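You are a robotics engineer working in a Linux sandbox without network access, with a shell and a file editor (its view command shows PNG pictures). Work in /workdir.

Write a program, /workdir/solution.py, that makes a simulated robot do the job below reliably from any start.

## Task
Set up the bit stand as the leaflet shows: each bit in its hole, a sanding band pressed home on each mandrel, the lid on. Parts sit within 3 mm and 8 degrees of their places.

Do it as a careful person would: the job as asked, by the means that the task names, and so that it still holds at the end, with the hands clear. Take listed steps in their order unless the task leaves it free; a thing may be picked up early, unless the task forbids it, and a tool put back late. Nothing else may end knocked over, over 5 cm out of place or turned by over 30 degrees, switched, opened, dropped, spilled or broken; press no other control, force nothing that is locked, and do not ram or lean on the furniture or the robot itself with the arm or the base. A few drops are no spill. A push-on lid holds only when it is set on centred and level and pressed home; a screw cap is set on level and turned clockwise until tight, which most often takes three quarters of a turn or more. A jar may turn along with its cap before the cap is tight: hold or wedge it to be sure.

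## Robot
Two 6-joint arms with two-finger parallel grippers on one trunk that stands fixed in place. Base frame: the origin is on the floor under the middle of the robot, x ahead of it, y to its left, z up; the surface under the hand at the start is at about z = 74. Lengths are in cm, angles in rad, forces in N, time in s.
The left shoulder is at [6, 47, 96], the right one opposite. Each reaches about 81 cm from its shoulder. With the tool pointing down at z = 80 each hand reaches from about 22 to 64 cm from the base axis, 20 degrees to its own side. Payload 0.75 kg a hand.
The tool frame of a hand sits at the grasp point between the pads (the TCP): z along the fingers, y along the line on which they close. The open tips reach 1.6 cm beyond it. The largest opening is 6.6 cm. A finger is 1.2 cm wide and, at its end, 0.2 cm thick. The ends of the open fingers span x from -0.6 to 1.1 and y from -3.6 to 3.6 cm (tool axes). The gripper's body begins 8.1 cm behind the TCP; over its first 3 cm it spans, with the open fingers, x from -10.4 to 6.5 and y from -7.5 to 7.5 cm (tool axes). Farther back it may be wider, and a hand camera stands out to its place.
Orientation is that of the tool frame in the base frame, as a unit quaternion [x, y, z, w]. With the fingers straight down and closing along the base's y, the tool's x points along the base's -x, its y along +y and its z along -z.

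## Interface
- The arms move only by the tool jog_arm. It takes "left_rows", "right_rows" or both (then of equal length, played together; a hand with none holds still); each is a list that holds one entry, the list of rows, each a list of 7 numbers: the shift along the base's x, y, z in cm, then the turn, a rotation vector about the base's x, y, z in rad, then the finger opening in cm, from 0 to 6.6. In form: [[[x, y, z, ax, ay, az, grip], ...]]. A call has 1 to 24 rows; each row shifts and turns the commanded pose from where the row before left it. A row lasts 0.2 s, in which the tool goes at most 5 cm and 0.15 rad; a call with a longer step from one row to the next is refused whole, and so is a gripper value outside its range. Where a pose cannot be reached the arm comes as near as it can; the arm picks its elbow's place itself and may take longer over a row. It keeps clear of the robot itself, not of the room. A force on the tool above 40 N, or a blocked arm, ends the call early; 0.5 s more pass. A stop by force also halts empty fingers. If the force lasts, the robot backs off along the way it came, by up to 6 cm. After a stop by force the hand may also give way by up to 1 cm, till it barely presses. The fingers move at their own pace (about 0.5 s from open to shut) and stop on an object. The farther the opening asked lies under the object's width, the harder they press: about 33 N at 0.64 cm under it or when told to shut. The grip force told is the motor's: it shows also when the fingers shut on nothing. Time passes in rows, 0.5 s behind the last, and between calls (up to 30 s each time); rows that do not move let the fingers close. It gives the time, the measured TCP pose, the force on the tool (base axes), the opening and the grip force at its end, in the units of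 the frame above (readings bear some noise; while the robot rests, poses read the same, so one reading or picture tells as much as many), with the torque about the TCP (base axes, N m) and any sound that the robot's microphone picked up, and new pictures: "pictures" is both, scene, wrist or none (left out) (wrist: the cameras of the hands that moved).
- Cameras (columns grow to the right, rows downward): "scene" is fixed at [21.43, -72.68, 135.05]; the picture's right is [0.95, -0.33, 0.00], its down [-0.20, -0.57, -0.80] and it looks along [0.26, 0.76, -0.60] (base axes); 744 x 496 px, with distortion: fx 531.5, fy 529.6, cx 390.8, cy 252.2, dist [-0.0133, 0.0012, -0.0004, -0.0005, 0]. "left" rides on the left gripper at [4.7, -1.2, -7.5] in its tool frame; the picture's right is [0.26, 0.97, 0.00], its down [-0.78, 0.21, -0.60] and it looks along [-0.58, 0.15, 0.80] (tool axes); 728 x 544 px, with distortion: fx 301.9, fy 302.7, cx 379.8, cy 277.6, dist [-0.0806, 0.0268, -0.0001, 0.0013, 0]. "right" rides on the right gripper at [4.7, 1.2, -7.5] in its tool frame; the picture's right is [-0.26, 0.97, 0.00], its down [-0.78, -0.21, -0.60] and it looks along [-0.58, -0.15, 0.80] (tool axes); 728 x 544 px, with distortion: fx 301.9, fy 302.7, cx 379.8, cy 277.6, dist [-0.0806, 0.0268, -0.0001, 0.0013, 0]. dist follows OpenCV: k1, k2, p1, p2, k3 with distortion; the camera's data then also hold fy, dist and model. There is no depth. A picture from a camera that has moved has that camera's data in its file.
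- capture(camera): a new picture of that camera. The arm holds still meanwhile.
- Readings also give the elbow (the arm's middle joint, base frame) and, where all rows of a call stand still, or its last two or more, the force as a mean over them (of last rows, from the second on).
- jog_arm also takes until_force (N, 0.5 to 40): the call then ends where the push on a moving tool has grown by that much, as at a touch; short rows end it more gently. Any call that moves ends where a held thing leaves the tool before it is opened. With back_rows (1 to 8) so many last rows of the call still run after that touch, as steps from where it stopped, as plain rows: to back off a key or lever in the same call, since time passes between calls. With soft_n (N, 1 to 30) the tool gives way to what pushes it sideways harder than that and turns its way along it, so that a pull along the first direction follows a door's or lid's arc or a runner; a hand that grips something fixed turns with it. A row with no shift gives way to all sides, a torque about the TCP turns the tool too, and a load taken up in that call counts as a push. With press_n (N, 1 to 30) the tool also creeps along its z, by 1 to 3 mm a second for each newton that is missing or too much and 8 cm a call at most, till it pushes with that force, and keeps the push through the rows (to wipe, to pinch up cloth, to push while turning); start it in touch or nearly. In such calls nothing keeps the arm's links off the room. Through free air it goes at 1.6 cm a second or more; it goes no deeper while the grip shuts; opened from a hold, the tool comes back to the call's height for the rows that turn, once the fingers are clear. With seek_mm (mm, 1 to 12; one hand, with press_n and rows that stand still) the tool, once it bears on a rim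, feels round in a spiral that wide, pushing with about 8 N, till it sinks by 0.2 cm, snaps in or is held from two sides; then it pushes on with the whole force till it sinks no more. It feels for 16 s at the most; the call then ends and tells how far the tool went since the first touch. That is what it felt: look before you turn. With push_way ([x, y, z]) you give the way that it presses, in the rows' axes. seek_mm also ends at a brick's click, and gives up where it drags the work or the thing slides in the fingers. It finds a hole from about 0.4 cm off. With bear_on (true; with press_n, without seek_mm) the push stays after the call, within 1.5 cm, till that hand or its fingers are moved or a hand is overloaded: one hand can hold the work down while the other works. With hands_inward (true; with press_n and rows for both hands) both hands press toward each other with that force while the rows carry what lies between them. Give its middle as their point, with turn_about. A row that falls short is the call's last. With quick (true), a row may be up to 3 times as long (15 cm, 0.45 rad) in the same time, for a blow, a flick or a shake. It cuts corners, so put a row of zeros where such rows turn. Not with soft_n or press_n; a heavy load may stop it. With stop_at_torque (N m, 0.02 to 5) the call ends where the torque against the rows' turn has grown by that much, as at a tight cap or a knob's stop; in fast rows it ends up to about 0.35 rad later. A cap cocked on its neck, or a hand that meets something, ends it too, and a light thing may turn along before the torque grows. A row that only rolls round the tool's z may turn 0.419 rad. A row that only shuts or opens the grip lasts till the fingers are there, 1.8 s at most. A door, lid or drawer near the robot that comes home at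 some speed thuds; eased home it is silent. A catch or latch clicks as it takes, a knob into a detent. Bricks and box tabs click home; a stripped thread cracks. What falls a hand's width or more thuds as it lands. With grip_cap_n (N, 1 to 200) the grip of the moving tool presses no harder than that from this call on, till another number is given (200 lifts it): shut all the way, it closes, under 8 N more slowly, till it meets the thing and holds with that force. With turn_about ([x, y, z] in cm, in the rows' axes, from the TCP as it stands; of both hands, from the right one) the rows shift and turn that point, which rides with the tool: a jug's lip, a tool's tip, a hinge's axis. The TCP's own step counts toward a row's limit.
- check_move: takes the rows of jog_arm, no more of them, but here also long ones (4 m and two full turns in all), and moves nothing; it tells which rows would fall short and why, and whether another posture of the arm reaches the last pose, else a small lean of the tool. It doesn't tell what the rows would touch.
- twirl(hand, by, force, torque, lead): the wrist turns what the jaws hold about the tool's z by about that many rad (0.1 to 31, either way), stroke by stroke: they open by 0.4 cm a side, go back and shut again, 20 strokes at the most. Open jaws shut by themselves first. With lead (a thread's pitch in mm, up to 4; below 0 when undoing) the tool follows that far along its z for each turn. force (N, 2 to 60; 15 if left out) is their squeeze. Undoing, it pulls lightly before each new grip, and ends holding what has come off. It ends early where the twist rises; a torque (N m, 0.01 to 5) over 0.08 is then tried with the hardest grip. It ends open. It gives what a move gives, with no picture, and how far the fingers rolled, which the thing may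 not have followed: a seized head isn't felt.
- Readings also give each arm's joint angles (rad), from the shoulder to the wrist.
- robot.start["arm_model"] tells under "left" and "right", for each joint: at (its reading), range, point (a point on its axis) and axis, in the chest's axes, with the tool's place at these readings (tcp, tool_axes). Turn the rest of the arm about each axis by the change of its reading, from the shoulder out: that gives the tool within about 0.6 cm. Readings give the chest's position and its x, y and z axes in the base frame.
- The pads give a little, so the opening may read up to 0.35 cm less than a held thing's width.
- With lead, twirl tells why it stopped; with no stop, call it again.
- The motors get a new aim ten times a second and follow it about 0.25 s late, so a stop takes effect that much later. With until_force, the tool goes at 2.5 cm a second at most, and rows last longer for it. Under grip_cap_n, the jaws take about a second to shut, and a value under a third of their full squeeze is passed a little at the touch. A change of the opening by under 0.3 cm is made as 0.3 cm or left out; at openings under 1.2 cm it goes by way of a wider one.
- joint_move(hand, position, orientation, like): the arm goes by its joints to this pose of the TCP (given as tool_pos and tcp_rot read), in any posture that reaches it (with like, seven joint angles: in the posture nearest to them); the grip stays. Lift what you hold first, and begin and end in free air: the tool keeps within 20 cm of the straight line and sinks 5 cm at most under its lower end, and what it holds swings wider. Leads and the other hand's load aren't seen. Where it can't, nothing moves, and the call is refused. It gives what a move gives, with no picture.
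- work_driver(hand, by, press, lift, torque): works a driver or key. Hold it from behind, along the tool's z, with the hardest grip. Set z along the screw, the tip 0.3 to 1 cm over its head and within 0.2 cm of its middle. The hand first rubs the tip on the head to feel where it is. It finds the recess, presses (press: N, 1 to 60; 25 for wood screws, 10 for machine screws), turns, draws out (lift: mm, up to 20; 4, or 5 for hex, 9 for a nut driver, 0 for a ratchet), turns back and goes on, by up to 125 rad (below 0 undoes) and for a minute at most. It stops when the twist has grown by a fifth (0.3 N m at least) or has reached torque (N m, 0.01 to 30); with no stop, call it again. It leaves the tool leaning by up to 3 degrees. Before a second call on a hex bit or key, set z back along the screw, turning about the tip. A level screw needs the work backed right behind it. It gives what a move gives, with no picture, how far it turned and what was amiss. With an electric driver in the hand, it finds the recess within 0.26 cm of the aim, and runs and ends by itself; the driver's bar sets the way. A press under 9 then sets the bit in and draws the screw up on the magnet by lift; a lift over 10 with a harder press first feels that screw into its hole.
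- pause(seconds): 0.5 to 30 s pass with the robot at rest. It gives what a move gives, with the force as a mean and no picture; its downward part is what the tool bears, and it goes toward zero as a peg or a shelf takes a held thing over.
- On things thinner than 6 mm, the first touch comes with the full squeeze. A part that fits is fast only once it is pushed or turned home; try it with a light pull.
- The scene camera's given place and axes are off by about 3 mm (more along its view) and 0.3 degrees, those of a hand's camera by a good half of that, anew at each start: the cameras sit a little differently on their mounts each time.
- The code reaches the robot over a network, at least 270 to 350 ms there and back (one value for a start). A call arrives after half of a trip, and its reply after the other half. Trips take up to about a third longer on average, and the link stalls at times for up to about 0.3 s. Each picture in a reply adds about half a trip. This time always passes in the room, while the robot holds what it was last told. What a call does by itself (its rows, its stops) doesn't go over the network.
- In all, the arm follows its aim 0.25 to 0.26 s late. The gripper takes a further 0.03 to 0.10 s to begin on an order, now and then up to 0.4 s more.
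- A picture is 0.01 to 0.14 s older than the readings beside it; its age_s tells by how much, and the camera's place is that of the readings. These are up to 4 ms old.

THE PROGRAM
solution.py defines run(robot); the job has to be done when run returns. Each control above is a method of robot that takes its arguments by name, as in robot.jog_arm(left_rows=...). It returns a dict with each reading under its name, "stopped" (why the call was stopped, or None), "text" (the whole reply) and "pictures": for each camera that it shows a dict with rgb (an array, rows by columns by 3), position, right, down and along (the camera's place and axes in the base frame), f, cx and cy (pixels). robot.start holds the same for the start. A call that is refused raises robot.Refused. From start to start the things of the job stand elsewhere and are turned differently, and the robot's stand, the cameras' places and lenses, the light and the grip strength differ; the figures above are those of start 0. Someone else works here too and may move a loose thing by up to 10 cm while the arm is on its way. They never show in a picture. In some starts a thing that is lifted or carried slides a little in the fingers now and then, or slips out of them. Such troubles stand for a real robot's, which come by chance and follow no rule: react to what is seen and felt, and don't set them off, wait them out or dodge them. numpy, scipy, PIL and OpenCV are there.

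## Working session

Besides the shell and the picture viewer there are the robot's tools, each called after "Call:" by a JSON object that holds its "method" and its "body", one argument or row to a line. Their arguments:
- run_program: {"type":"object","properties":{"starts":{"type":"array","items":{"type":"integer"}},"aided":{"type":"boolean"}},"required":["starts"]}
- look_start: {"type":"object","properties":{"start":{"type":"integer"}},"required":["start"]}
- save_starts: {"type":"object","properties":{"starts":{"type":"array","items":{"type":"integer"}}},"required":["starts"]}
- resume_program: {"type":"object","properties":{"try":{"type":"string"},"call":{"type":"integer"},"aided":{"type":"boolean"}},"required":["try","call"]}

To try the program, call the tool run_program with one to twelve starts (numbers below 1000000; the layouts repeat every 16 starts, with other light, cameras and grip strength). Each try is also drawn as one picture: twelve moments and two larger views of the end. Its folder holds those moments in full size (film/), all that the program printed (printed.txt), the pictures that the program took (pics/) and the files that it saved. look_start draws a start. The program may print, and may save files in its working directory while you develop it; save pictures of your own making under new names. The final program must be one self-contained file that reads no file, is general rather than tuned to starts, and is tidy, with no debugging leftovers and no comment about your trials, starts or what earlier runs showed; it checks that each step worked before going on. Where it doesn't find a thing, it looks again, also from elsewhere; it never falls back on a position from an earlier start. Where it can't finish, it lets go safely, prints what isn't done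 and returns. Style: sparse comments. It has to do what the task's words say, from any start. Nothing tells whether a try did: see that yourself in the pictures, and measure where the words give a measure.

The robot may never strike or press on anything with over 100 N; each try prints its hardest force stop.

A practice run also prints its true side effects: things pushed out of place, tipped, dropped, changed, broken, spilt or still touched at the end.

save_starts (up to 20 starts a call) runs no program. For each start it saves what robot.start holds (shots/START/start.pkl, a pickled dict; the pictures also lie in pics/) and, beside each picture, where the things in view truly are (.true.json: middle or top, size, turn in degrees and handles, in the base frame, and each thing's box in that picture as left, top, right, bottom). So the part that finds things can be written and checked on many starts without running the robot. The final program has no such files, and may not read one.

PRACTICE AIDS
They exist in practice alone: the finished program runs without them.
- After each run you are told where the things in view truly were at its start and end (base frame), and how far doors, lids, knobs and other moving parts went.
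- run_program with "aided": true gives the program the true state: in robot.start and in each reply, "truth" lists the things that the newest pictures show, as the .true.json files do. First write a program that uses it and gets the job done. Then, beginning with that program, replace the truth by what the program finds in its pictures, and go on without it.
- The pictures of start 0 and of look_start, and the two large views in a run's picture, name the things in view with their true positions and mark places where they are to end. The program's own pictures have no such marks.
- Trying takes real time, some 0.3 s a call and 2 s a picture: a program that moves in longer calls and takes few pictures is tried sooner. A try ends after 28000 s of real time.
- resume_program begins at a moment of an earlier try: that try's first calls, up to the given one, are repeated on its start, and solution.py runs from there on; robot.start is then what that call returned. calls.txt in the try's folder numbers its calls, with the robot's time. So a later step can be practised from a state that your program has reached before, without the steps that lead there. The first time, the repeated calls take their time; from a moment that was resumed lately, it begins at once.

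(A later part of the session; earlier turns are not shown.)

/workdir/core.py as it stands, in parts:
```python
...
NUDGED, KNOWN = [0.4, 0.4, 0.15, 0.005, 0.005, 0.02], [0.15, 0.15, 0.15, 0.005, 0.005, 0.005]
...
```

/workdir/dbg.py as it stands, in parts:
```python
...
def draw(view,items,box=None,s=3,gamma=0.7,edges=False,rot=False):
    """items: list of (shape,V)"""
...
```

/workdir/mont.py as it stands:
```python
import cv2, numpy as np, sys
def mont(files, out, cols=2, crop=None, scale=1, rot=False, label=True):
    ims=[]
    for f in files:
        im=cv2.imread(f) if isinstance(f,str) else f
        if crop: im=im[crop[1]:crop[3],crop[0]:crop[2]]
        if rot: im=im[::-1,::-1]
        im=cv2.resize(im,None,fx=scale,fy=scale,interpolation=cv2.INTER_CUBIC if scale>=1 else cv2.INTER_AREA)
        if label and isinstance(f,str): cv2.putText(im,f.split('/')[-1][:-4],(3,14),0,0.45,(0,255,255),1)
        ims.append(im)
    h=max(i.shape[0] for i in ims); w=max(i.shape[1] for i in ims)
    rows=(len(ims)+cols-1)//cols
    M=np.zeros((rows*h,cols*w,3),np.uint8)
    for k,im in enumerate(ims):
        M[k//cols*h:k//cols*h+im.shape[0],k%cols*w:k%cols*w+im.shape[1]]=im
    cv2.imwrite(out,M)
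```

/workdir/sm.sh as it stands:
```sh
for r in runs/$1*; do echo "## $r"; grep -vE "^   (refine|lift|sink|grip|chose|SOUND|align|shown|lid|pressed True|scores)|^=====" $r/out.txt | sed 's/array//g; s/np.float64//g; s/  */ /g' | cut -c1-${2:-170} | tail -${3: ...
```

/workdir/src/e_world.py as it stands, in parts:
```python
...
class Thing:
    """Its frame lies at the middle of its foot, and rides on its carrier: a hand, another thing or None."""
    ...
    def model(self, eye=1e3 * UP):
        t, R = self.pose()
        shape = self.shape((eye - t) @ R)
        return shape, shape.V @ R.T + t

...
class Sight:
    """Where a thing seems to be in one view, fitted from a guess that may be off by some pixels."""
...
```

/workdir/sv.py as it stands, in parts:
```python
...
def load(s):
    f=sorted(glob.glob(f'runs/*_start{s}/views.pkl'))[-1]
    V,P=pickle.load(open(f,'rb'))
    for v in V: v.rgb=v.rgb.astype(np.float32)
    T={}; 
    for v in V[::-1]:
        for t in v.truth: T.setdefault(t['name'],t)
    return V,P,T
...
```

Call:
{"method": "run_program", "body": {
  "starts": [2,4,5,6,7,8],
  "aided": true
}}

```text
start 2: the program ran to its end; ended at 2026 s after 1248 calls; force stops 0; side effects: none; picture: runs/047_start2/film.png
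truly, at the start (base frame, cm): bit stand base middle [53.4, 8.6, 75.3], turned -123.0 degrees; ceramic flame bit middle [56.7, 31.0, 77.1], turned -91.0 degrees; carbide barrel bit middle [52.8, 38.3, 77.0], turned -91.0 degrees; silicone polisher bit middle [52.6, 27.5, 77.2], turned -91.0 degrees; nylon brush bit middle [56.7, 34.6, 77.1], turned -91.0 degrees; band mandrel middle [52.8, 34.7, 77.0], turned -91.0 degrees; band mandrel middle [52.7, 31.1, 77.0], turned -91.0 degrees; band mandrel middle [56.8, 38.2, 77.0], turned -91.0 degrees; band mandrel middle [56.6, 27.4, 77.0], turned -91.0 degrees; bit stand lid middle [60.1, -15.4, 77.7], turned 64.0 degrees; brown sanding band middle [39.1, -13.8, 74.4], turned -52.0 degrees; yellow sanding band middle [48.4, -38.5, 74.4], turned -68.0 degrees; pink sanding band middle [48.7, -18.6, 75.2], turned 170.0 degrees; blue sanding band middle [36.2, -7.1, 74.4], turned 115.0 degrees; band board middle [56.0, -21.8, 74.6], turned -90.0 degrees; bit board middle [54.7, 32.8, 75.2], turned -91.0 degrees
truly, at the end (base frame, cm): bit stand base middle [53.4, 8.6, 75.3], turned -123.0 degrees; ceramic flame bit middle [56.0, 31.0, 77.1], turned -92.0 degrees; carbide barrel bit middle [52.4, 38.4, 77.0], turned -93.0 degrees; silicone polisher bit middle [51.9, 27.6, 77.1], turned -92.0 degrees; nylon brush bit middle [56.1, 34.7, 77.1], turned -93.0 degrees; band mandrel middle [55.7, 9.2, 77.0], turned -82.0 degrees; band mandrel middle [57.7, 12.0, 77.0], turned -63.0 degrees; band mandrel middle [52.1, 3.4, 77.0], turned -116.0 degrees; band mandrel middle [53.9, 6.3, 77.0], turned -114.0 degrees; bit stand lid middle [60.1, -15.4, 77.7], turned 64.0 degrees; brown sanding band middle [57.7, 12.0, 78.5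], turned 73.0 degrees; yellow sanding band middle [48.4, -38.5, 74.4], turned -68.0 degrees; pink sanding band middle [48.7, -18.6, 75.2], turned 170.0 degrees; blue sanding band middle [36.2, -7.1, 74.4], turned 115.0 degrees; bit board middle [54.1, 32.9, 75.2], turned -92.0 degrees; band board middle [56.0, -21.8, 74.6], turned -90.0 degrees

start 4: the program ran to its end; ended at 1438 s after 741 calls; force stops 0; side effects: none; picture: runs/047_start4/film.png
truly, at the start (base frame, cm): bit stand base middle [51.6, 6.6, 75.3], turned -157.0 degrees; ceramic flame bit middle [53.8, 29.4, 77.1], turned -104.0 degrees; carbide barrel bit middle [51.6, 37.3, 77.0], turned -104.0 degrees; silicone polisher bit middle [49.0, 26.9, 77.2], turned -104.0 degrees; nylon brush bit middle [54.6, 32.9, 77.1], turned -104.0 degrees; band mandrel middle [50.8, 33.8, 77.0], turned -104.0 degrees; band mandrel middle [49.9, 30.3, 77.0], turned -104.0 degrees; band mandrel middle [55.5, 36.3, 77.0], turned -104.0 degrees; band mandrel middle [52.9, 25.9, 77.0], turned -104.0 degrees; bit stand lid middle [52.2, -27.1, 77.7], turned -91.0 degrees; brown sanding band middle [51.0, -6.4, 74.4], turned 117.0 degrees; yellow sanding band middle [47.1, -12.9, 74.4], turned -86.0 degrees; pink sanding band middle [32.2, -5.5, 74.4], turned -166.0 degrees; blue sanding band middle [36.6, -5.9, 74.4], turned -120.0 degrees; bit board middle [52.3, 31.6, 75.2], turned -104.0 degrees; bit stand leaflet middle [76.8, 9.4, 87.3], turned -93.0 degrees
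truly, at the end (base frame, cm): bit stand base middle [51.6, 6.6, 75.3], turned -157.0 degrees; carbide barrel bit middle [51.4, 37.3, 77.0], turned -104.0 degrees; silicone polisher bit middle [48.8, 26.8, 77.1], turned -103.0 degrees; nylon brush bit middle [54.4, 32.8, 77.1], turned -103.0 degrees; band mandrel middle [53.8, 5.7, 77.0], turned -93.0 degrees; band mandrel middle [56.9, 7.1, 77.0], turned -85.0 degrees; band mandrel middle [47.5, 2.9, 77.0], turned -149.0 degrees; band mandrel middle [50.6, 4.4, 77.0], turned -121.0 degrees; bit stand lid middle [52.2, -27.1, 77.7], turned -91.0 degrees; brown sanding band middle [45.0, 16.1, 74.4], turned 67.0 degrees; yellow sanding band middle [47.1, -12.9, 74.4], turned -86.0 degrees; pink sanding band middle [32.2, -5.5, 74.4], turned -166.0 degrees; blue sanding band middle [36.6, -5.9, 74.4], turned -120.0 degrees; band board middle [49.2, -27.1, 74.6], turned -91.0 degrees; bit board middle [52.0, 31.6, 75.2], turned -104.0 degrees

start 5: the program ran to its end; ended at 1816 s after 1057 calls; force stops 0; side effects: none; picture: runs/047_start5/film.png
truly, at the start (base frame, cm): bit stand base middle [48.2, 2.4, 75.3], turned -34.0 degrees; ceramic flame bit middle [52.9, 24.8, 77.1], turned -81.0 degrees; carbide barrel bit middle [47.7, 31.3, 77.0], turned -81.0 degrees; silicone polisher bit middle [49.5, 20.7, 77.2], turned -81.0 degrees; nylon brush bit middle [52.2, 28.4, 77.1], turned -81.0 degrees; band mandrel middle [48.3, 27.7, 77.0], turned -81.0 degrees; band mandrel middle [48.9, 24.2, 77.0], turned -81.0 degrees; band mandrel middle [51.7, 31.9, 77.0], turned -81.0 degrees; band mandrel middle [53.5, 21.3, 77.0], turned -81.0 degrees; bit stand lid middle [52.7, -32.0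, 77.7], turned -97.0 degrees; brown sanding band middle [35.3, -10.2, 74.4], turned 22.0 degrees; yellow sanding band middle [52.7, -19.7, 75.2], turned 103.0 degrees; pink sanding band middle [42.8, -21.1, 75.2], turned -142.0 degrees; blue sanding band middle [48.8, -11.1, 74.4], turned 46.0 degrees; bit board middle [50.6, 26.3, 75.2], turned -81.0 degrees; band board middle [48.8, -27.6, 74.6], turned -85.0 degrees
truly, at the end (base frame, cm): bit stand base middle [48.2, 2.4, 75.3], turned -35.0 degrees; ceramic flame bit middle [52.6, 24.9, 77.1], turned -81.0 degrees; carbide barrel bit middle [47.4, 31.3, 77.0], turned -81.0 degrees; silicone polisher bit middle [49.2, 20.7, 77.1], turned -80.0 degrees; nylon brush bit middle [51.9, 28.5, 77.1], turned -81.0 degrees; band mandrel middle [47.7, 4.7, 77.0], turned -103.0 degrees; band mandrel middle [43.5, 6.2, 77.0], turned 65.0 degrees; band mandrel middle [53.3, 0.9, 77.0], turned -71.0 degrees; band mandrel middle [50.5, 2.9, 77.0], turned -94.0 degrees; bit stand lid middle [52.7, -32.0, 77.7], turned -97.0 degrees; brown sanding band middle [44.9, 5.5, 77.0], turned -116.0 degrees; yellow sanding band middle [52.7, -19.7, 75.2], turned 103.0 degrees; pink sanding band middle [42.8, -21.1, 75.2], turned -142.0 degrees; blue sanding band middle [48.8, -11.1, 74.4], turned 46.0 degrees; band board middle [48.8, -27.6, 74.6], turned -85.0 degrees; bit board middle [50.3, 26.3, 75.2], turned -81.0 degrees

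start 6: the program ran to its end; ended at 1534 s after 901 calls; force stops 0; side effects: none; picture: runs/047_start6/film.png
truly, at the start (base frame, cm): bit stand base middle [48.1, 2.4, 75.3], turned 8.0 degrees; ceramic flame bit middle [51.7, 25.7, 77.1], turned -81.0 degrees; carbide barrel bit middle [46.6, 32.2, 77.0], turned -81.0 degrees; silicone polisher bit middle [48.2, 21.5, 77.2], turned -81.0 degrees; nylon brush bit middle [51.0, 29.3, 77.1], turned -81.0 degrees; band mandrel middle [47.1, 28.6, 77.0], turned -81.0 degrees; band mandrel middle [47.7, 25.0, 77.0], turned -81.0 degrees; band mandrel middle [50.5, 32.8, 77.0], turned -81.0 degrees; band mandrel middle [52.2, 22.1, 77.0], turned -81.0 degrees; bit stand lid middle [53.3, -26.4, 77.7], turned -88.0 degrees; brown sanding band middle [43.1, -39.6, 74.4], turned 111.0 degrees; yellow sanding band middle [46.9, -17.7, 75.2], turned -7.0 degrees; pink sanding band middle [43.2, -16.0, 74.6], turned -2.0 degrees; blue sanding band middle [51.4, -11.8, 74.4], turned 26.0 degrees; band board middle [50.3, -26.5, 74.6], turned -88.0 degrees; bit board middle [49.4, 27.1, 75.2], turned -81.0 degrees
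truly, at the end (base frame, cm): bit stand base middle [48.1, 2.4, 75.3], turned 8.0 degrees; ceramic flame bit middle [51.5, 25.7, 77.1], turned -82.0 degrees; carbide barrel bit middle [46.5, 32.3, 77.0], turned -82.0 degrees; silicone polisher bit middle [48.1, 21.6, 77.1], turned -81.0 degrees; nylon brush bit middle [50.9, 29.3, 77.1], turned -82.0 degrees; band mandrel middle [46.1, 3.9, 77.0], turned -97.0 degrees; band mandrel middle [42.8, 3.4, 77.0], turned -103.0 degrees; band mandrel middle [53.0, 4.8, 77.0], turned -143.0 degrees; band mandrel middle [49.6, 4.3, 77.0], turned -95.0 degrees; bit stand lid middle [53.3, -26.4, 77.7], turned -88.0 degrees; brown sanding band middle [42.7, 3.3, 78.3], turned -180.0 degrees; yellow sanding band middle [46.9, -17.7, 75.2], turned -7.0 degrees; pink sanding band middle [43.2, -16.0, 74.6], turned -2.0 degrees; blue sanding band middle [51.4, -11.8, 74.4], turned 26.0 degrees; bit board middle [49.3, 27.2, 75.2], turned -82.0 degrees; band board middle [50.3, -26.5, 74.6], turned -88.0 degrees

start 7: the program ran to its end; ended at 1177 s after 584 calls; force stops 0; side effects: none; picture: runs/047_start7/film.png
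truly, at the start (base frame, cm): bit stand base middle [46.6, 13.7, 75.3], turned 139.0 degrees; ceramic flame bit middle [51.3, 33.9, 77.1], turned -97.0 degrees; carbide barrel bit middle [48.1, 41.5, 77.0], turned -97.0 degrees; silicone polisher bit middle [46.8, 30.9, 77.2], turned -97.0 degrees; nylon brush bit middle [51.7, 37.6, 77.1], turned -97.0 degrees; band mandrel middle [47.7, 38.0, 77.0], turned -97.0 degrees; band mandrel middle [47.3, 34.4, 77.0], turned -97.0 degrees; band mandrel middle [52.1, 41.1, 77.0], turned -97.0 degrees; band mandrel middle [50.9, 30.4, 77.0], turned -97.0 degrees; bit stand lid middle [53.4, -22.2, 77.7], turned -62.0 degrees; brown sanding band middle [58.0, 7.2, 74.4], turned -76.0 degrees; yellow sanding band middle [50.2, -1.1, 74.4], turned -91.0 degrees; pink sanding band middle [50.4, 1.8, 74.4], turned 8.0 degrees; blue sanding band middle [54.5, 0.8, 74.4], turned -159.0 degrees; bit board middle [49.5, 35.9, 75.2], turned -97.0 degrees; band board middle [48.7, -17.1, 74.6], turned -92.0 degrees
truly, at the end (base frame, cm): bit stand base middle [46.6, 13.7, 75.3], turned 139.0 degrees; ceramic flame bit middle [51.1, 34.0, 77.1], turned -97.0 degrees; carbide barrel bit middle [48.0, 41.6, 77.0], turned -97.0 degrees; silicone polisher bit middle [46.7, 30.9, 77.1], turned -97.0 degrees; nylon brush bit middle [51.5, 37.6, 77.1], turned -97.0 degrees; band mandrel middle [46.8, 11.3, 77.0], turned -130.0 degrees; band mandrel middle [49.3, 9.1, 77.0], turned -122.0 degrees; band mandrel middle [41.7, 15.7, 77.0], turned -125.0 degrees; band mandrel middle [44.2, 13.5, 77.0], turned -117.0 degrees; bit stand lid middle [53.4, -22.2, 77.7], turned -62.0 degrees; brown sanding band middle [49.3, 9.0, 78.5],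 turned 86.0 degrees; yellow sanding band middle [50.2, -1.1, 74.4], turned -91.0 degrees; pink sanding band middle [50.4, 1.8, 74.4], turned 8.0 degrees; blue sanding band middle [54.5, 0.8, 74.4], turned -159.0 degrees; bit board middle [49.3, 36.1, 75.2], turned -97.0 degrees; band board middle [48.7, -17.1, 74.6], turned -92.0 degrees

start 8: the program ran to its end; ended at 1711 s after 1001 calls; force stops 0; side effects: none; picture: runs/047_start8/film.png
truly, at the start (base frame, cm): bit stand base middle [51.9, 15.9, 75.3], turned 145.0 degrees; ceramic flame bit middle [55.0, 34.8, 77.1], turned -96.0 degrees; silicone polisher bit middle [50.6, 31.7, 77.2], turned -96.0 degrees; nylon brush bit middle [55.4, 38.4, 77.1], turned -96.0 degrees; band mandrel middle [51.4, 38.8, 77.0], turned -96.0 degrees; band mandrel middle [51.1, 35.2, 77.0], turned -96.0 degrees; band mandrel middle [55.8, 42.0, 77.0], turned -96.0 degrees; band mandrel middle [54.7, 31.2, 77.0], turned -96.0 degrees; bit stand lid middle [54.1, -13.8, 77.7], turned 72.0 degrees; brown sanding band middle [55.3, 4.1, 74.4], turned 74.0 degrees; yellow sanding band middle [43.3, -1.4, 74.4], turned 123.0 degrees; pink sanding band middle [46.0, -19.2, 75.2], turned -109.0 degrees; blue sanding band middle [49.8, 0.1, 74.4], turned -86.0 degrees; band board middle [51.0, -16.8, 74.6], turned -90.0 degrees; bit board middle [53.2, 36.8, 75.2], turned -96.0 degrees
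truly, at the end (base frame, cm): bit stand base middle [51.9, 15.9, 75.3], turned 145.0 degrees; ceramic flame bit middle [54.5, 35.0, 77.1], turned -95.0 degrees; carbide barrel bit middle [51.2, 42.5, 77.0], turned -96.0 degrees; silicone polisher bit middle [50.2, 31.8, 77.1], turned -95.0 degrees; nylon brush bit middle [54.8, 38.6, 77.1], turned -95.0 degrees; band mandrel middle [52.4, 13.6, 77.0], turned -108.0 degrees; band mandrel middle [55.1, 11.7, 77.0], turned -75.0 degrees; band mandrel middle [46.8, 17.5, 77.0], turned -125.0 degrees; band mandrel middle [49.6, 15.5, 77.0], turned -112.0 degrees; bit stand lid middle [54.1, -13.8, 77.7], turned 72.0 degrees; brown sanding band middle [59.3, 1.8, 74.4], turned -168.0 degrees; yellow sanding band middle [43.3, -1.4, 74.4], turned 123.0 degrees; pink sanding band middle [46.0, -19.2, 75.2], turned -109.0 degrees; blue sanding band middle [49.8, 0.1, 74.4], turned -86.0 degrees; bit board middle [52.7, 36.9, 75.2], turned -95.0 degrees; band board middle [51.0, -16.8, 74.6], turned -90.0 degrees
```

```bash
cd /workdir && sh sm.sh 047 130 14; grep -h "shown" runs/047*/out.txt | awk '{printf "%s:%s ", substr($2,1,3), $(NF-1)}' | cut -c1-1500
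```

```text
## runs/047_start2
 pressed False left tilt 1.17 under free 2.7 [4, 5, 5, 8, 8, 11, 12, 14, 16, 15, 23, 20, 14, 10, 5, 3] lat [-2.9, 2.8]
Trying again: the brown is not to be seen well.
Trying again: the brown is not to be seen well.
Trying again: the brown is not to be seen well.
Trying again: the brown is not to be seen well.
Trying again: the brown is not to be seen well.
Trying again: the brown is not to be seen well.
Trying again: the brown is not to be seen well.
Trying again: the brown is not to be seen well.
Stopping: the brown is not to be seen well.
Not done: brown, yellow, pink, blue, flame, carbide, polisher, brush, lid.
===== brown call 1239 t 1994 real 857 cpu 63
## runs/047_start4
 NOT registered left base #63
Trying again: the base is not where it was.
 NOT registered left base #64
Trying again: the base is not where it was.
 NOT registered left base #65
Trying again: the base is not where it was.
 NOT registered left base #66
Trying again: the base is not where it was.
 NOT registered left base #67
Trying again: the base is not where it was.
 NOT registered left base #68
Trying again: the base is not where it was.
Stopping: the base is not where it was.
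Not done: brown, yellow, pink, blue, flame, carbide, polisher, brush, lid.
===== brown call 725 t 1384 real 603 cpu 40
## runs/047_start5
 NOT registered right base #99
Trying again: the brown band is not on its mandrel.
 NOT registered right base #104
 NOT registered right base #105
Trying again: the brown band is not on its mandrel.
 NOT registered right base #110
 NOT registered right base #111
Trying again: the brown band is not on its mandrel.
 NOT registered right base #115
 NOT registered right base #116
Trying again: the brown is not to be seen well.
Trying again: the brown band is not where it was.
Stopping: the brown band is not where it was.
Not done: brown, yellow, pink, blue, flame, carbide, polisher, brush, lid.
===== brown call 924 t 1604 real 729 cpu 47
## runs/047_start6
Trying again: the brown is not in its place.
Trying again: the brown is not to be seen well.
Trying again: the brown is not to be seen well.
Trying again: the brown is not to be seen well.
Trying again: the brown is not to be seen well.
Trying again: the brown is not to be seen well.
Trying again: the brown is not to be seen well.
Trying again: the brown is not to be seen well.
Stopping: the brown is not to be seen well.
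Not done: brown, yellow, pink, blue, flame, carbide, polisher, brush, lid.
===== brown call 892 t 1504 real 648 cpu 45
## runs/047_start7
Trying again: the brown is not to be seen well.
Trying again: the brown is not to be seen well.
Trying again: the brown is not to be seen well.
Trying again: the brown is not to be seen well.
Trying again: the brown is not to be seen well.
Trying again: the brown is not to be seen well.
Trying again: the brown is not to be seen well.
Trying again: the brown is not to be seen well.
Stopping: the brown is not to be seen well.
Not done: brown, yellow, pink, blue, flame, carbide, polisher, brush, lid.
===== brown call 575 t 1144 real 489 cpu 43
## runs/047_start8
 STOP stopped in row 2 (left hand): the held thing left the tool; the commanded pose is now the measured one
Trying again: the fingers missed the brown band.
Trying again: no hand can get at the brown band.
Trying again: no hand can get at the brown band.
Trying again: no hand can get at the brown band.
Trying again: no hand can get at the brown band.
Trying again: the brown is not to be seen well.
Trying again: no hand can get at the brown band.
Trying again: the brown is not to be seen well.
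Stopping: the brown is not to be seen well.
Not done: brown, yellow, pink, blue, flame, carbide, polisher, brush, lid.
===== brown call 992 t 1677 real 742 cpu 55
man:0.81 man:0.74 man:0.70 man:0.78 bro:0.63 bro:0.18 bro:0.18 bro:0.17 man:0.86 man:0.88 man:0.69 man:0.72 man:0.88 man:0.91 man:0.87 man:0.91 bro:0.48 bro:0.29 bro:0.16 bro:0.55 bro:0.47 bro:0.52 bro:0.34 bro:0.47 bro:0.51 bro:0.38 bro:0.47 bro:0.52 bro:0.40 bro:0.51 bro:0.42 bro:0.49 bro:0.45 bro:0.04 bro:0.00 bro:0.16 man:0.85 man:0.83 man:0.92 man:0.86 bro:0.52 bro:0.34 bro:0.21 bro:0.35 man:0.64 man:0.79 man:0.78 man:0.75 bro:0.49 bro:0.27 bro:0.26 man:0.87 man:0.62 man:0.86 man:0.87 bro:0.04 bro:0.04 bro:0.17 bro:0.08 bro:0.10 bro:0.02 
```

```bash
cd /workdir && for s in 6 7 2; do grep -n "shown brown" runs/047_start$s/out.txt | head -4; done; sed -n '/===== brown/,$p' runs/047_start6/out.txt | head -50 | sed 's/array//g; s/np.float64//g; s/  */ /g' | cut -c1-170
```

```text
195:   shown brown band 0.52 #69
205:   shown brown band 0.34 #73
207:   shown brown band 0.21 #74
209:   shown brown band 0.35 #75
145:   shown brown band 0.49 #57
147:   shown brown band 0.27 #58
149:   shown brown band 0.26 #59
229:   shown brown band 0.63 #78
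278:   shown brown band 0.18 #98
280:   shown brown band 0.18 #99
282:   shown brown band 0.17 #100
===== brown call 655 t 1025 real 443 cpu 24
 refine brown band 0.75 axis [ 0.93 0.36 -0. ] t [ 42.63 -39.62 74.4 ] #47
 refine brown band 0.51 axis [-0. 0. 1.] t [ 43.28 -39.35 74. ] #48
 chose brown band right staged tilt 0.12 open 1.9 at [ 42.63 -39.62 74.4 ] call 658
 refine brown band 0.83 axis [0.94 0.35 0. ] t [ 42.65 -39.67 74.39] #49
 refine brown band 0.42 axis [-0. 0. 1.] t [ 43.26 -39.39 74. ] #50
 align brown band 0.89 [-0.55 -0.07 1.08] #51
 refine brown band 0.87 axis [0.93 0.35 0. ] t [ 42.65 -39.67 74.39] #52
 sink True [1.62 0.8 0.4 ] push 1.0 calls 12
 refine brown band 0.82 axis [ 0.93 0.36 -0. ] t [ 42.66 -39.66 74.4 ] #53
 sink False [-0.54 -0.43 11.06] push 6.4 calls 5
 refine brown band 0.68 axis [ 0.93 0.37 -0. ] t [ 42.62 -39.67 74.39] #54
 grip 0 {'grip_cap_n': 24} 0.71 25.0
 lift 2.5 [-4.18 3.39 21.17]
 sink False [ 0.65 -0.31 9.83] push 9.1 calls 8
 grip 1.81 {} 1.73 0.1
 lift 3.0 [-0.63 2.91 27.02]
 refine brown band 0.76 axis [-0.89 0.46 0. ] t [ 36.86 -31.95 74.4 ] #55
 refine brown band 0.15 axis [ 0. -0. 1.] t [ 36.18 -31.81 74. ] #56
 chose brown band right direct tilt 0.72 open 1.9 at [ 36.86 -31.95 74.4 ] call 695
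 refine brown band 0.62 axis [-0.88 0.47 0. ] t [ 36.97 -32.06 74.44] #57
 refine brown band 0.29 axis [-0. -0. 1.] t [ 36.62 -31.95 74. ] #58
 align brown band 0.74 [ 1.22 -0.86 0.88] #59
 refine brown band 0.71 axis [-0.89 0.46 -0. ] t [ 36.98 -32.05 74.44] #60
 sink True [ 0.88 0.03 -0.36] push -0.1 calls 12
 refine brown band 0.71 axis [-0.89 0.46 -0. ] t [ 36.92 -32.03 74.44] #61
 sink False [-0.76 0.91 10.91] push 6.5 calls 5
 refine brown band 0.65 axis [-0.88 0.47 -0. ] t [ 37.08 -32.14 74.44] #62
 lift 2.2 [-4.44 -2.8 17.88]
 sink False [-0.9 0.29 10.06] push 6.0 calls 5
 refine brown band 0.57 axis [-0.88 0.47 -0. ] t [ 37.12 -32.18 74.43] #63
 grip 0 {'grip_cap_n': 24} 0.71 24.7
 lift 2.5 [-0.1 -1.7 21.13]
 refine brown band 0.68 axis [-0.01 -0. 1. ] t [ 0.03 -0.01 1.75] ('R', ([ 0.73, 0.02, -0.69]), 'w', 0.71, 'true', [([42.7, 2.9, 81.9], 2)]) #64
 refine mandrel 0.80 axis [-0.01 0.02 1. ] t [-5.09 1.68 1. ] #65
 sink True [-0.19 0.99 -0.87] push -1.1 calls 6
 refine brown band 0.69 axis [-0. 0. 1.] t [ 0.04 -0.01 1.74] ('R', ([ 0.73, 0.02, -0.69]), 'w', 0.71, 'true', [([42.7, 3.6, 80.8], 2)]) #66
 refine mandrel 0.81 axis [-0.02 0.03 1. ] t [-5.09 1.68 1. ] #67
 sink True [-0.28 0.38 0.38] push -2.4 calls 16
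 sink True [-0.63 -1.27 -0.79] push 1.1 calls 3
 grip 1.81 {} 1.84 0.2
 lift 3.0 [-0.45 -1.05 21.66]
 refine brown band 0.31 axis [-0.02 0.03 1. ] t [ 0.01 -0.04 2.76] #68
 refine brown band 0.52 axis [-0.01 0.05 1. ] t [-0.05 -0.04 2.76] #69
 shown brown band 0.52 #69
 align brown band 0.79 [-0.33 0.59 0.19] #70
 sink True [-0.38 0.52 -1.43] push 1.0 calls 6
 align brown band 0.65 [ 0.35 0.91 -0.64] #71
 sink False [-2.3 0.55 5.03] push 3.3 calls 9
 SOUND ['heard: snap']
```

```bash
cd /workdir && python - <<'E'
from mont import mont
import glob
g=lambda s,ns:[glob.glob(f'runs/047_start{s}/d{n:03d}_*')[0] for n in ns]
mont(g(6,[68,69,71,72,73,74,75])+g(7,[56,57,58,59])+g(2,[77,78,97,98,99]),'v/a.png',6,scale=0.8)
E
```

```text
(no output)
```

View /workdir/v/a.png

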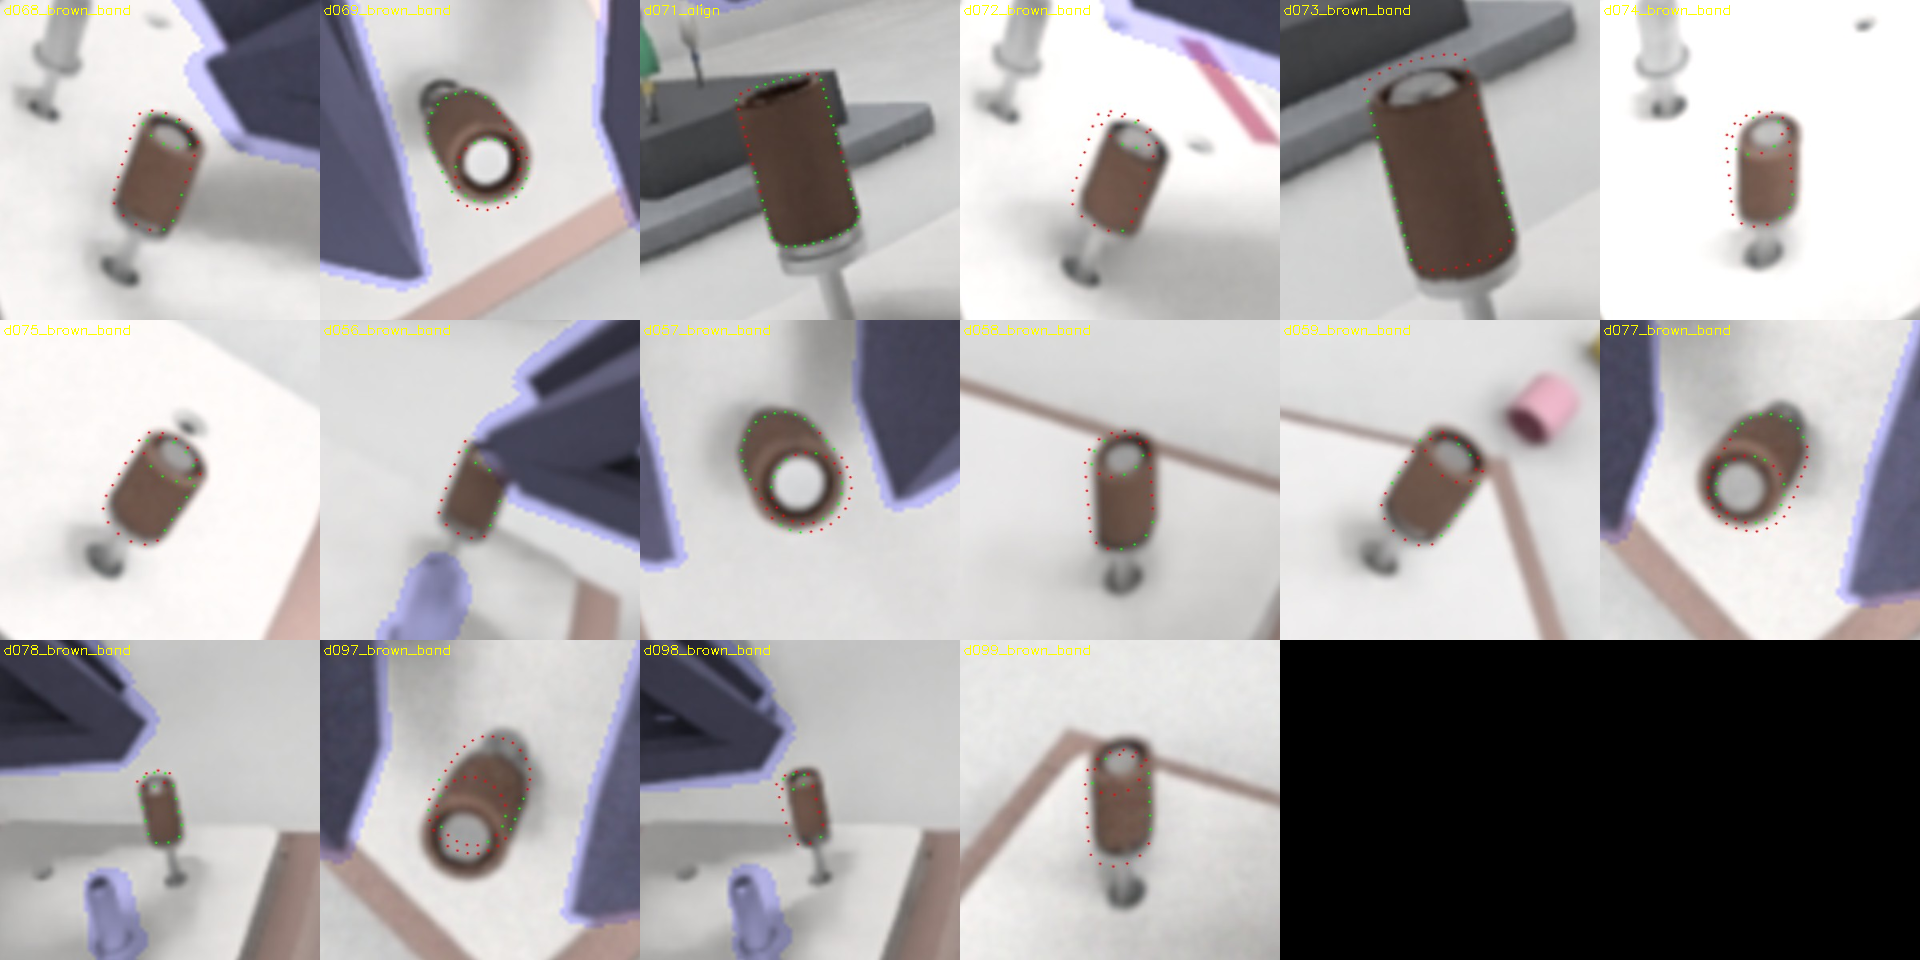

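```bash
cd /workdir && f(){ sed -n '/===== brown/,$p' runs/047_start$1/out.txt | grep -v "refine.*0\.[0-9]* axis \[ *-\?0\. *-\?0\. *1\.\]" | sed -n "$2" | sed 's/array//g; s/np.float64//g; s/  */ /g' | cut -c1-150; }; echo 4; f 4 1,36p; echo 8; f 8 '1,200p' | grep -vE "refine|lift" | head -50
```

```text
4
===== brown call 546 t 939 real 398 cpu 25
 refine brown band 0.83 axis [0.89 0.45 0. ] t [50.17 -6.8 74.39] #42
 chose brown band right staged tilt 0.48 open 1.9 at [50.17 -6.8 74.39] call 549
 refine brown band 0.70 axis [ 0.89 0.45 -0. ] t [50.15 -6.86 74.39] #44
 align brown band 0.75 [-0.74 -0.25 0.9 ] #46
 refine brown band 0.76 axis [ 0.89 0.45 -0. ] t [50.15 -6.86 74.39] #47
 sink True [0.77 1.43 0.17] push 0.9 calls 12
 refine brown band 0.78 axis [ 0.89 0.45 -0. ] t [50.23 -6.83 74.4 ] #48
 sink False [-1.38 -0.39 10.89] push 6.0 calls 4
 refine brown band 0.74 axis [ 0.89 0.45 -0. ] t [50.16 -6.84 74.39] #49
 grip 0 {'grip_cap_n': 24} 0.72 26.0
 lift 2.5 [-2.32 -2.78 13.73]
 sink False [1.18 0.83 9.59] push 5.8 calls 9
 grip 1.82 {} 1.82 0.1
 lift 3.0 [-4.73 -5.48 15.63]
 refine brown band 0.78 axis [-0.91 0.4 -0. ] t [45.13 -8.08 74.39] #50
 chose brown band left direct tilt 0.84 open 1.9 at [45.13 -8.08 74.39] call 585
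 refine brown band 0.46 axis [-0.91 0.41 0. ] t [45.05 -8.06 74.36] #52
 align brown band 0.50 [-1.78 0.55 1.3 ] #54
 refine brown band 0.52 axis [-0.93 0.38 -0. ] t [45.06 -8.05 74.36] #55
 lift 1.0 [-0.22 3.02 -0.15]
 sink True [-0.19 1.12 -0.51] push 1.3 calls 12
 refine brown band 0.33 axis [-0.9 0.44 -0. ] t [45.27 -8.08 74.37] #56
 sink False [ 0.55 -3.18 12.2 ] push 5.4 calls 8
 refine brown band 0.22 axis [-0.92 0.38 -0. ] t [44.94 -7.94 74.36] #57
 lift 2.2 [-1.52 9.03 4.23]
 sink False [ 1.73 -1.76 9.91] push 5.8 calls 9
 refine brown band 0.32 axis [-0.96 0.28 -0. ] t [45. -7.7 74.36] #58
 lift 2.2 [-6.22 7.57 1.8 ]
 sink False [-1.27 -3.28 10.18] push 4.4 calls 5
 refine brown band 0.27 axis [-0.95 0.32 -0. ] t [44.79 -7.64 74.36] #59
 lift 2.2 [2.4 6.98 6.95]
 sink False [ 1.33 -1.48 10.07] push 4.9 calls 9
 refine brown band 0.32 axis [-0.94 0.34 -0. ] t [44.89 -7.67 74.36] #60
 grip 0 {'grip_cap_n': 24} 0.74 23.6
 lift 2.5 [-5.72 6.77 6.54]
8
===== brown call 424 t 770 real 332 cpu 20
 chose brown band left direct tilt 0.78 open 1.9 at [54.92 4.33 74.39] call 427
 align brown band 0.67 [-3.35 0.39 2.2 ] #42
 sink True [-0.49 -1.25 -0.05] push 1.4 calls 12
 sink False [ 1.05 -1.1 13.07] push 6.3 calls 5
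 sink False [-0.26 1.34 10.58] push 4.5 calls 5
 sink False [ 0.43 -0.42 9.98] push 5.5 calls 6
 grip 0 {'grip_cap_n': 24} 0.72 25.7
 sink True [-1.87 0.49 0.34] push 1.2 calls 14
 sink True [ 0.74 -0.33 0. ] push 0.1 calls 7
 sink True [ 0.85 0.31 -0.62] push 2.8 calls 5
 grip 1.82 {} 1.81 0.1
 shown brown band 0.04 #53
 shown brown band 0.04 #54
 shown brown band 0.17 #55
 chose brown band left staged tilt 0.66 open 1.4 at [54.73 13.13 76.98] call 514
 align brown band 0.53 [-0.73 1.97 2.29] #60
 sink True [ 0.09 -0.12 0.01] push 0.2 calls 13
 sink False [-2.85 1.71 13.12] push 4.6 calls 2
 sink False [ 0.66 0.03 10.77] push 7.3 calls 8
 grip 0 {'grip_cap_n': 24} 0.73 23.6
 sink False [ 0.85 0.57 10.81] push 4.1 calls 7
 grip 1.83 {} 1.79 0.1
 chose brown band left direct tilt 0.78 open 1.9 at [45.23 8.07 74.4 ] call 560
 align brown band 0.61 [-0.71 0.01 1.23] #69
 sink True [-0.79 -0.99 -1.13] push 2.3 calls 11
 sink False [ 0.31 -0.34 12.25] push 7.8 calls 5
 sink False [-0.42 0.85 9.5 ] push 8.5 calls 7
 STOP stopped in row 2 (left hand): the held thing left the tool; the commanded pose is now the measured one
 grip 0 {'grip_cap_n': 24} 0.0 1.4
 grip 1.9 {} 1.88 0.1
Trying again: the fingers missed the brown band.
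===== brown call 602 t 1067 real 450 cpu 27
 chose brown band left direct tilt 0.78 open 1.9 at [47.5 8.27 74.39] call 604
 align brown band 0.57 [-0.45 -0.34 0.67] #78
 sink True [ 0.15 -0.25 -0.69] push 0.5 calls 11
 sink False [ 0.61 -0.29 11.32] push 6.0 calls 5
 sink False [ 0.01 0.4 10.2 ] push 6.0 calls 6
 grip 0 {'grip_cap_n': 24} 0.75 19.4
 sink True [-0.06 -0.12 -0.42] push 1.5 calls 17
 sink False [-0.23 0.86 6.71] push 3.7 calls 28
 sink True [-2.16 0.76 -1.36] push 0.3 calls 8
 sink False [0.11 1.25 6.36] push 4.6 calls 27
 sink True [-0.58 0.18 -1.06] push 0.2 calls 7
 sink False [-0.59 1.08 6.23] push 4.0 calls 24
 sink True [-0.03 -0.56 -1.82] push 1.8 calls 15
 sink False [0.2 0.44 6.26] push 5.6 calls 24
 sink True [ 0.78 -0.57 -0.69] push 1.4 calls 10
 sink True [ 1.05 -0.16 -0.02] push 1.2 calls 14
 sink True [ 0.48 0.63 -0.73] push 2.7 calls 14
```

```bash
cd /workdir && f(){ sed -n '/===== brown/,$p' runs/047_start$1/out.txt | grep -v "refine.*0\.[0-9]* axis \[ *-\?0\. *-\?0\. *1\.\]" | sed -n "$2" | sed 's/array//g; s/np.float64//g; s/  */ /g' | cut -c1-150; }; f 5 '1,200p' | grep -vE "refine|lift" | head -42; python - <<'E'
from mont import mont
import glob
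g=lambda s,ns:[glob.glob(f'runs/047_start{s}/d{n:03d}_*')[0] for n in ns]
mont(g(4,[63,65])+g(5,[99,104]),'v/a.png',2,scale=1)
E
```

```text
===== brown call 448 t 777 real 337 cpu 20
 chose brown band right direct tilt 0.72 open 1.9 at [ 35.69 -10.51 74.39] call 451
 align brown band 0.58 [ 0.25 -1.29 1.19] #42
 sink True [-1.08 0.28 -0.21] push 1.3 calls 11
 sink False [ 0.2 0.12 11.59] push 6.9 calls 5
 sink False [ 0.29 0.18 10.24] push 4.6 calls 6
 grip 0 {'grip_cap_n': 24} 0.74 22.2
 sink True [ 1.14 -0.22 -1. ] push 1.3 calls 13
 sink True [ 1.06 -2.15 -1.24] push 1.1 calls 13
 sink False [-1.34 -0.36 5.43] push 4.6 calls 25
 sink True [-1.03 -0.99 -0.76] push 1.5 calls 5
 sink False [ 0.7 -0.82 5.24] push 4.7 calls 30
 sink True [ 1.33 0.02 -0.01] push 1.8 calls 11
 sink True [-0.48 -0.63 -0.05] push 3.5 calls 13
 sink True [ 0.56 -0.61 -0.29] push 3.8 calls 4
 grip 1.83 {} 1.83 0.0
 shown brown band 0.48 #58
 shown brown band 0.29 #59
 shown brown band 0.16 #60
Trying again: the brown is not to be seen well.
===== brown call 650 t 1090 real 483 cpu 27
 chose brown band left direct tilt 0.44 open 2.0 at [45.7 6.76 76.6 ] call 654
 align brown band 0.59 [ 1.22 -0.93 -2.17] #75
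 sink True [-1.04 0.07 -1.34] push -0.9 calls 13
 sink True [-2.42 1.5 -0.13] push -1.7 calls 2
 grip 0 {'grip_cap_n': 24} 0.74 21.9
 sink True [ 0.69 -0.21 -0.48] push -0.9 calls 8
 sink True [-0.49 0.62 0.09] push 2.2 calls 24
 sink True [0.2 0.23 0.36] push 0.3 calls 16
 sink False [-0.98 0.68 8.19] push 3.2 calls 24
 sink True [ 0.02 0.21 -0.06] push 0.5 calls 16
 sink True [-0.82 0.82 -0.9 ] push -0.1 calls 15
 sink True [0.66 0.07 0.26] push -0.2 calls 17
 sink True [ 0.84 -0.2 0.27] push 3.0 calls 5
 grip 1.84 {} 1.85 0.1
 shown brown band 0.55 #91
 align brown band 0.00 [0. 0. 0.] #92
Trying again: the brown band is not on its mandrel.
===== brown call 845 t 1373 real 634 cpu 34
 NOT registered right base #93
 NOT registered right base #94
 shown brown band 0.47 #95
```

View /workdir/v/a.png

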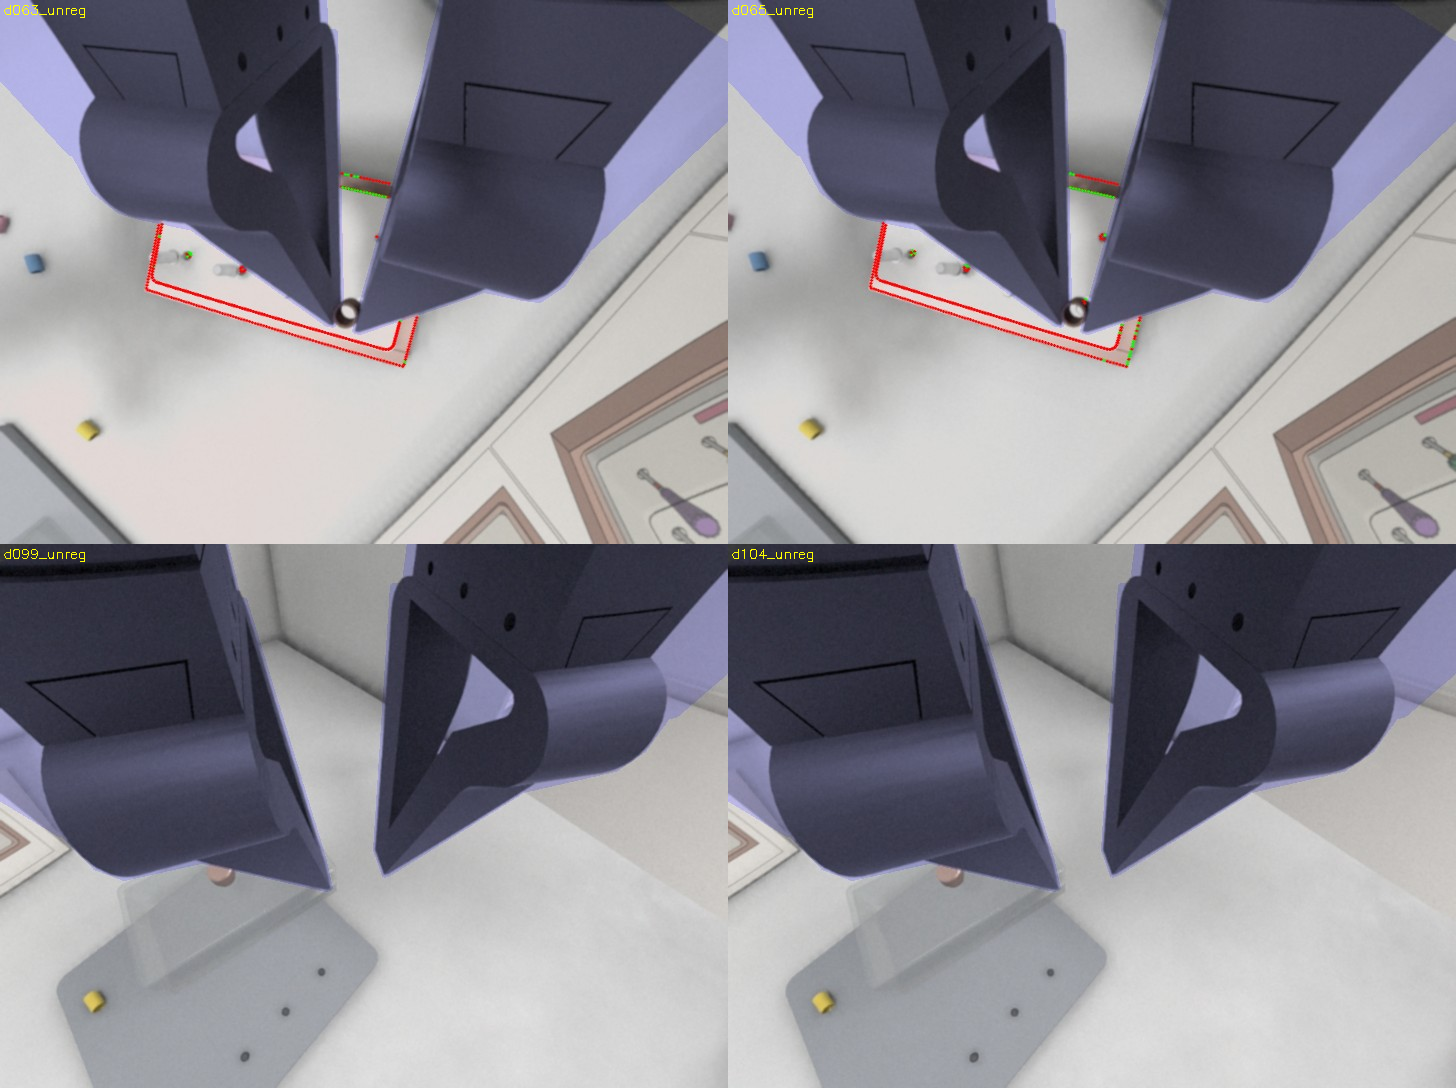

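```bash
cd /workdir && sed -n '/===== brown/,$p' runs/047_start8/out.txt | sed -n 14,32p | sed 's/array//g; s/np.float64//g; s/  */ /g' | cut -c1-190;  cat > t55.py <<'E'
from dv import *
for n in (63,64,65,66):
    v,th=pickle.load(open(f'runs/047_start4/case{n}.pkl','rb'))
    s=Sight(v,th,12,NUDGED); print(s.score,s.count,s.t-th.t)
th=Thing('base',s.t,s.R)
im=dbg.draw(v,[th.model(v.o)],(290,150,610,400),3,gamma=1,rot=True)
from mont import mont
import glob
g=lambda s,ns:[cv2.imread(glob.glob(f'runs/047_start{s}/d{n:03d}_*')[0]) for n in ns]
mont(g(8,[47,48,49,50,51,52]),'v/b.png',2,scale=0.6); b=cv2.imread('v/b.png')
mont([im,b],'v/a.png',2)
E
python t55.py
```

```text
 sink False [-0.26 1.34 10.58] push 4.5 calls 5
 refine brown band 0.32 axis [ 0.97 -0.25 -0. ] t [54.47 4.33 74.38] #46
 lift 2.2 [-3.23 2.72 8.69]
 sink False [ 0.43 -0.42 9.98] push 5.5 calls 6
 refine brown band 0.37 axis [ 0.98 -0.19 -0. ] t [54.5 4.29 74.38] #47
 grip 0 {'grip_cap_n': 24} 0.72 25.7
 lift 2.5 [-1.85 0.68 13.43]
 refine brown band 0.53 axis [0.06 0.26 0.96] t [0.26 0.12 2.11] ('R', ([ 0.49, -0.12, -0.86]), 'w', 0.72, 'true', [([54.9, 11.9, 81.9], 177)]) #48
 refine mandrel 0.67 axis [-0.01 0.05 1. ] t [-5.12 1.72 1. ] #49
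 lift 2.1 [ 5.28 -0.38 26.97]
 sink True [-1.87 0.49 0.34] push 1.2 calls 14
 refine brown band 0.40 axis [-0.01 0.02 1. ] t [0.19 0.15 2.25] ('R', ([ 0.48, -0.11, -0.87]), 'w', 0.72, 'true', [([55.0, 12.0, 80.9], 163)]) #50
 refine mandrel 0.81 axis [-0. 0.06 1. ] t [-5.13 1.73 1. ] #51
 sink True [ 0.74 -0.33 0. ] push 0.1 calls 7
 sink True [ 0.85 0.31 -0.62] push 2.8 calls 5
 grip 1.82 {} 1.81 0.1
 lift 3.0 [-3.06 0.03 22.86]
 refine brown band 0.01 axis [-0. 0.06 1. ] t [-0. 0. 2.74] #52
 refine brown band 0.04 axis [-0. 0.06 1. ] t [-0.01 0. 2.74] #53
0.2549414334229581 110.64458210556381 [ 0.3  -0.65  0.01]
0.2615239776178869 103.8250191143011 [ 0.08 -0.02  0.12]
0.2578771390589328 103.92448704074991 [ 0.05 -0.04  0.12]
0.2796436651920405 113.53532806796844 [ 0.05 -0.01  0.1 ]
```

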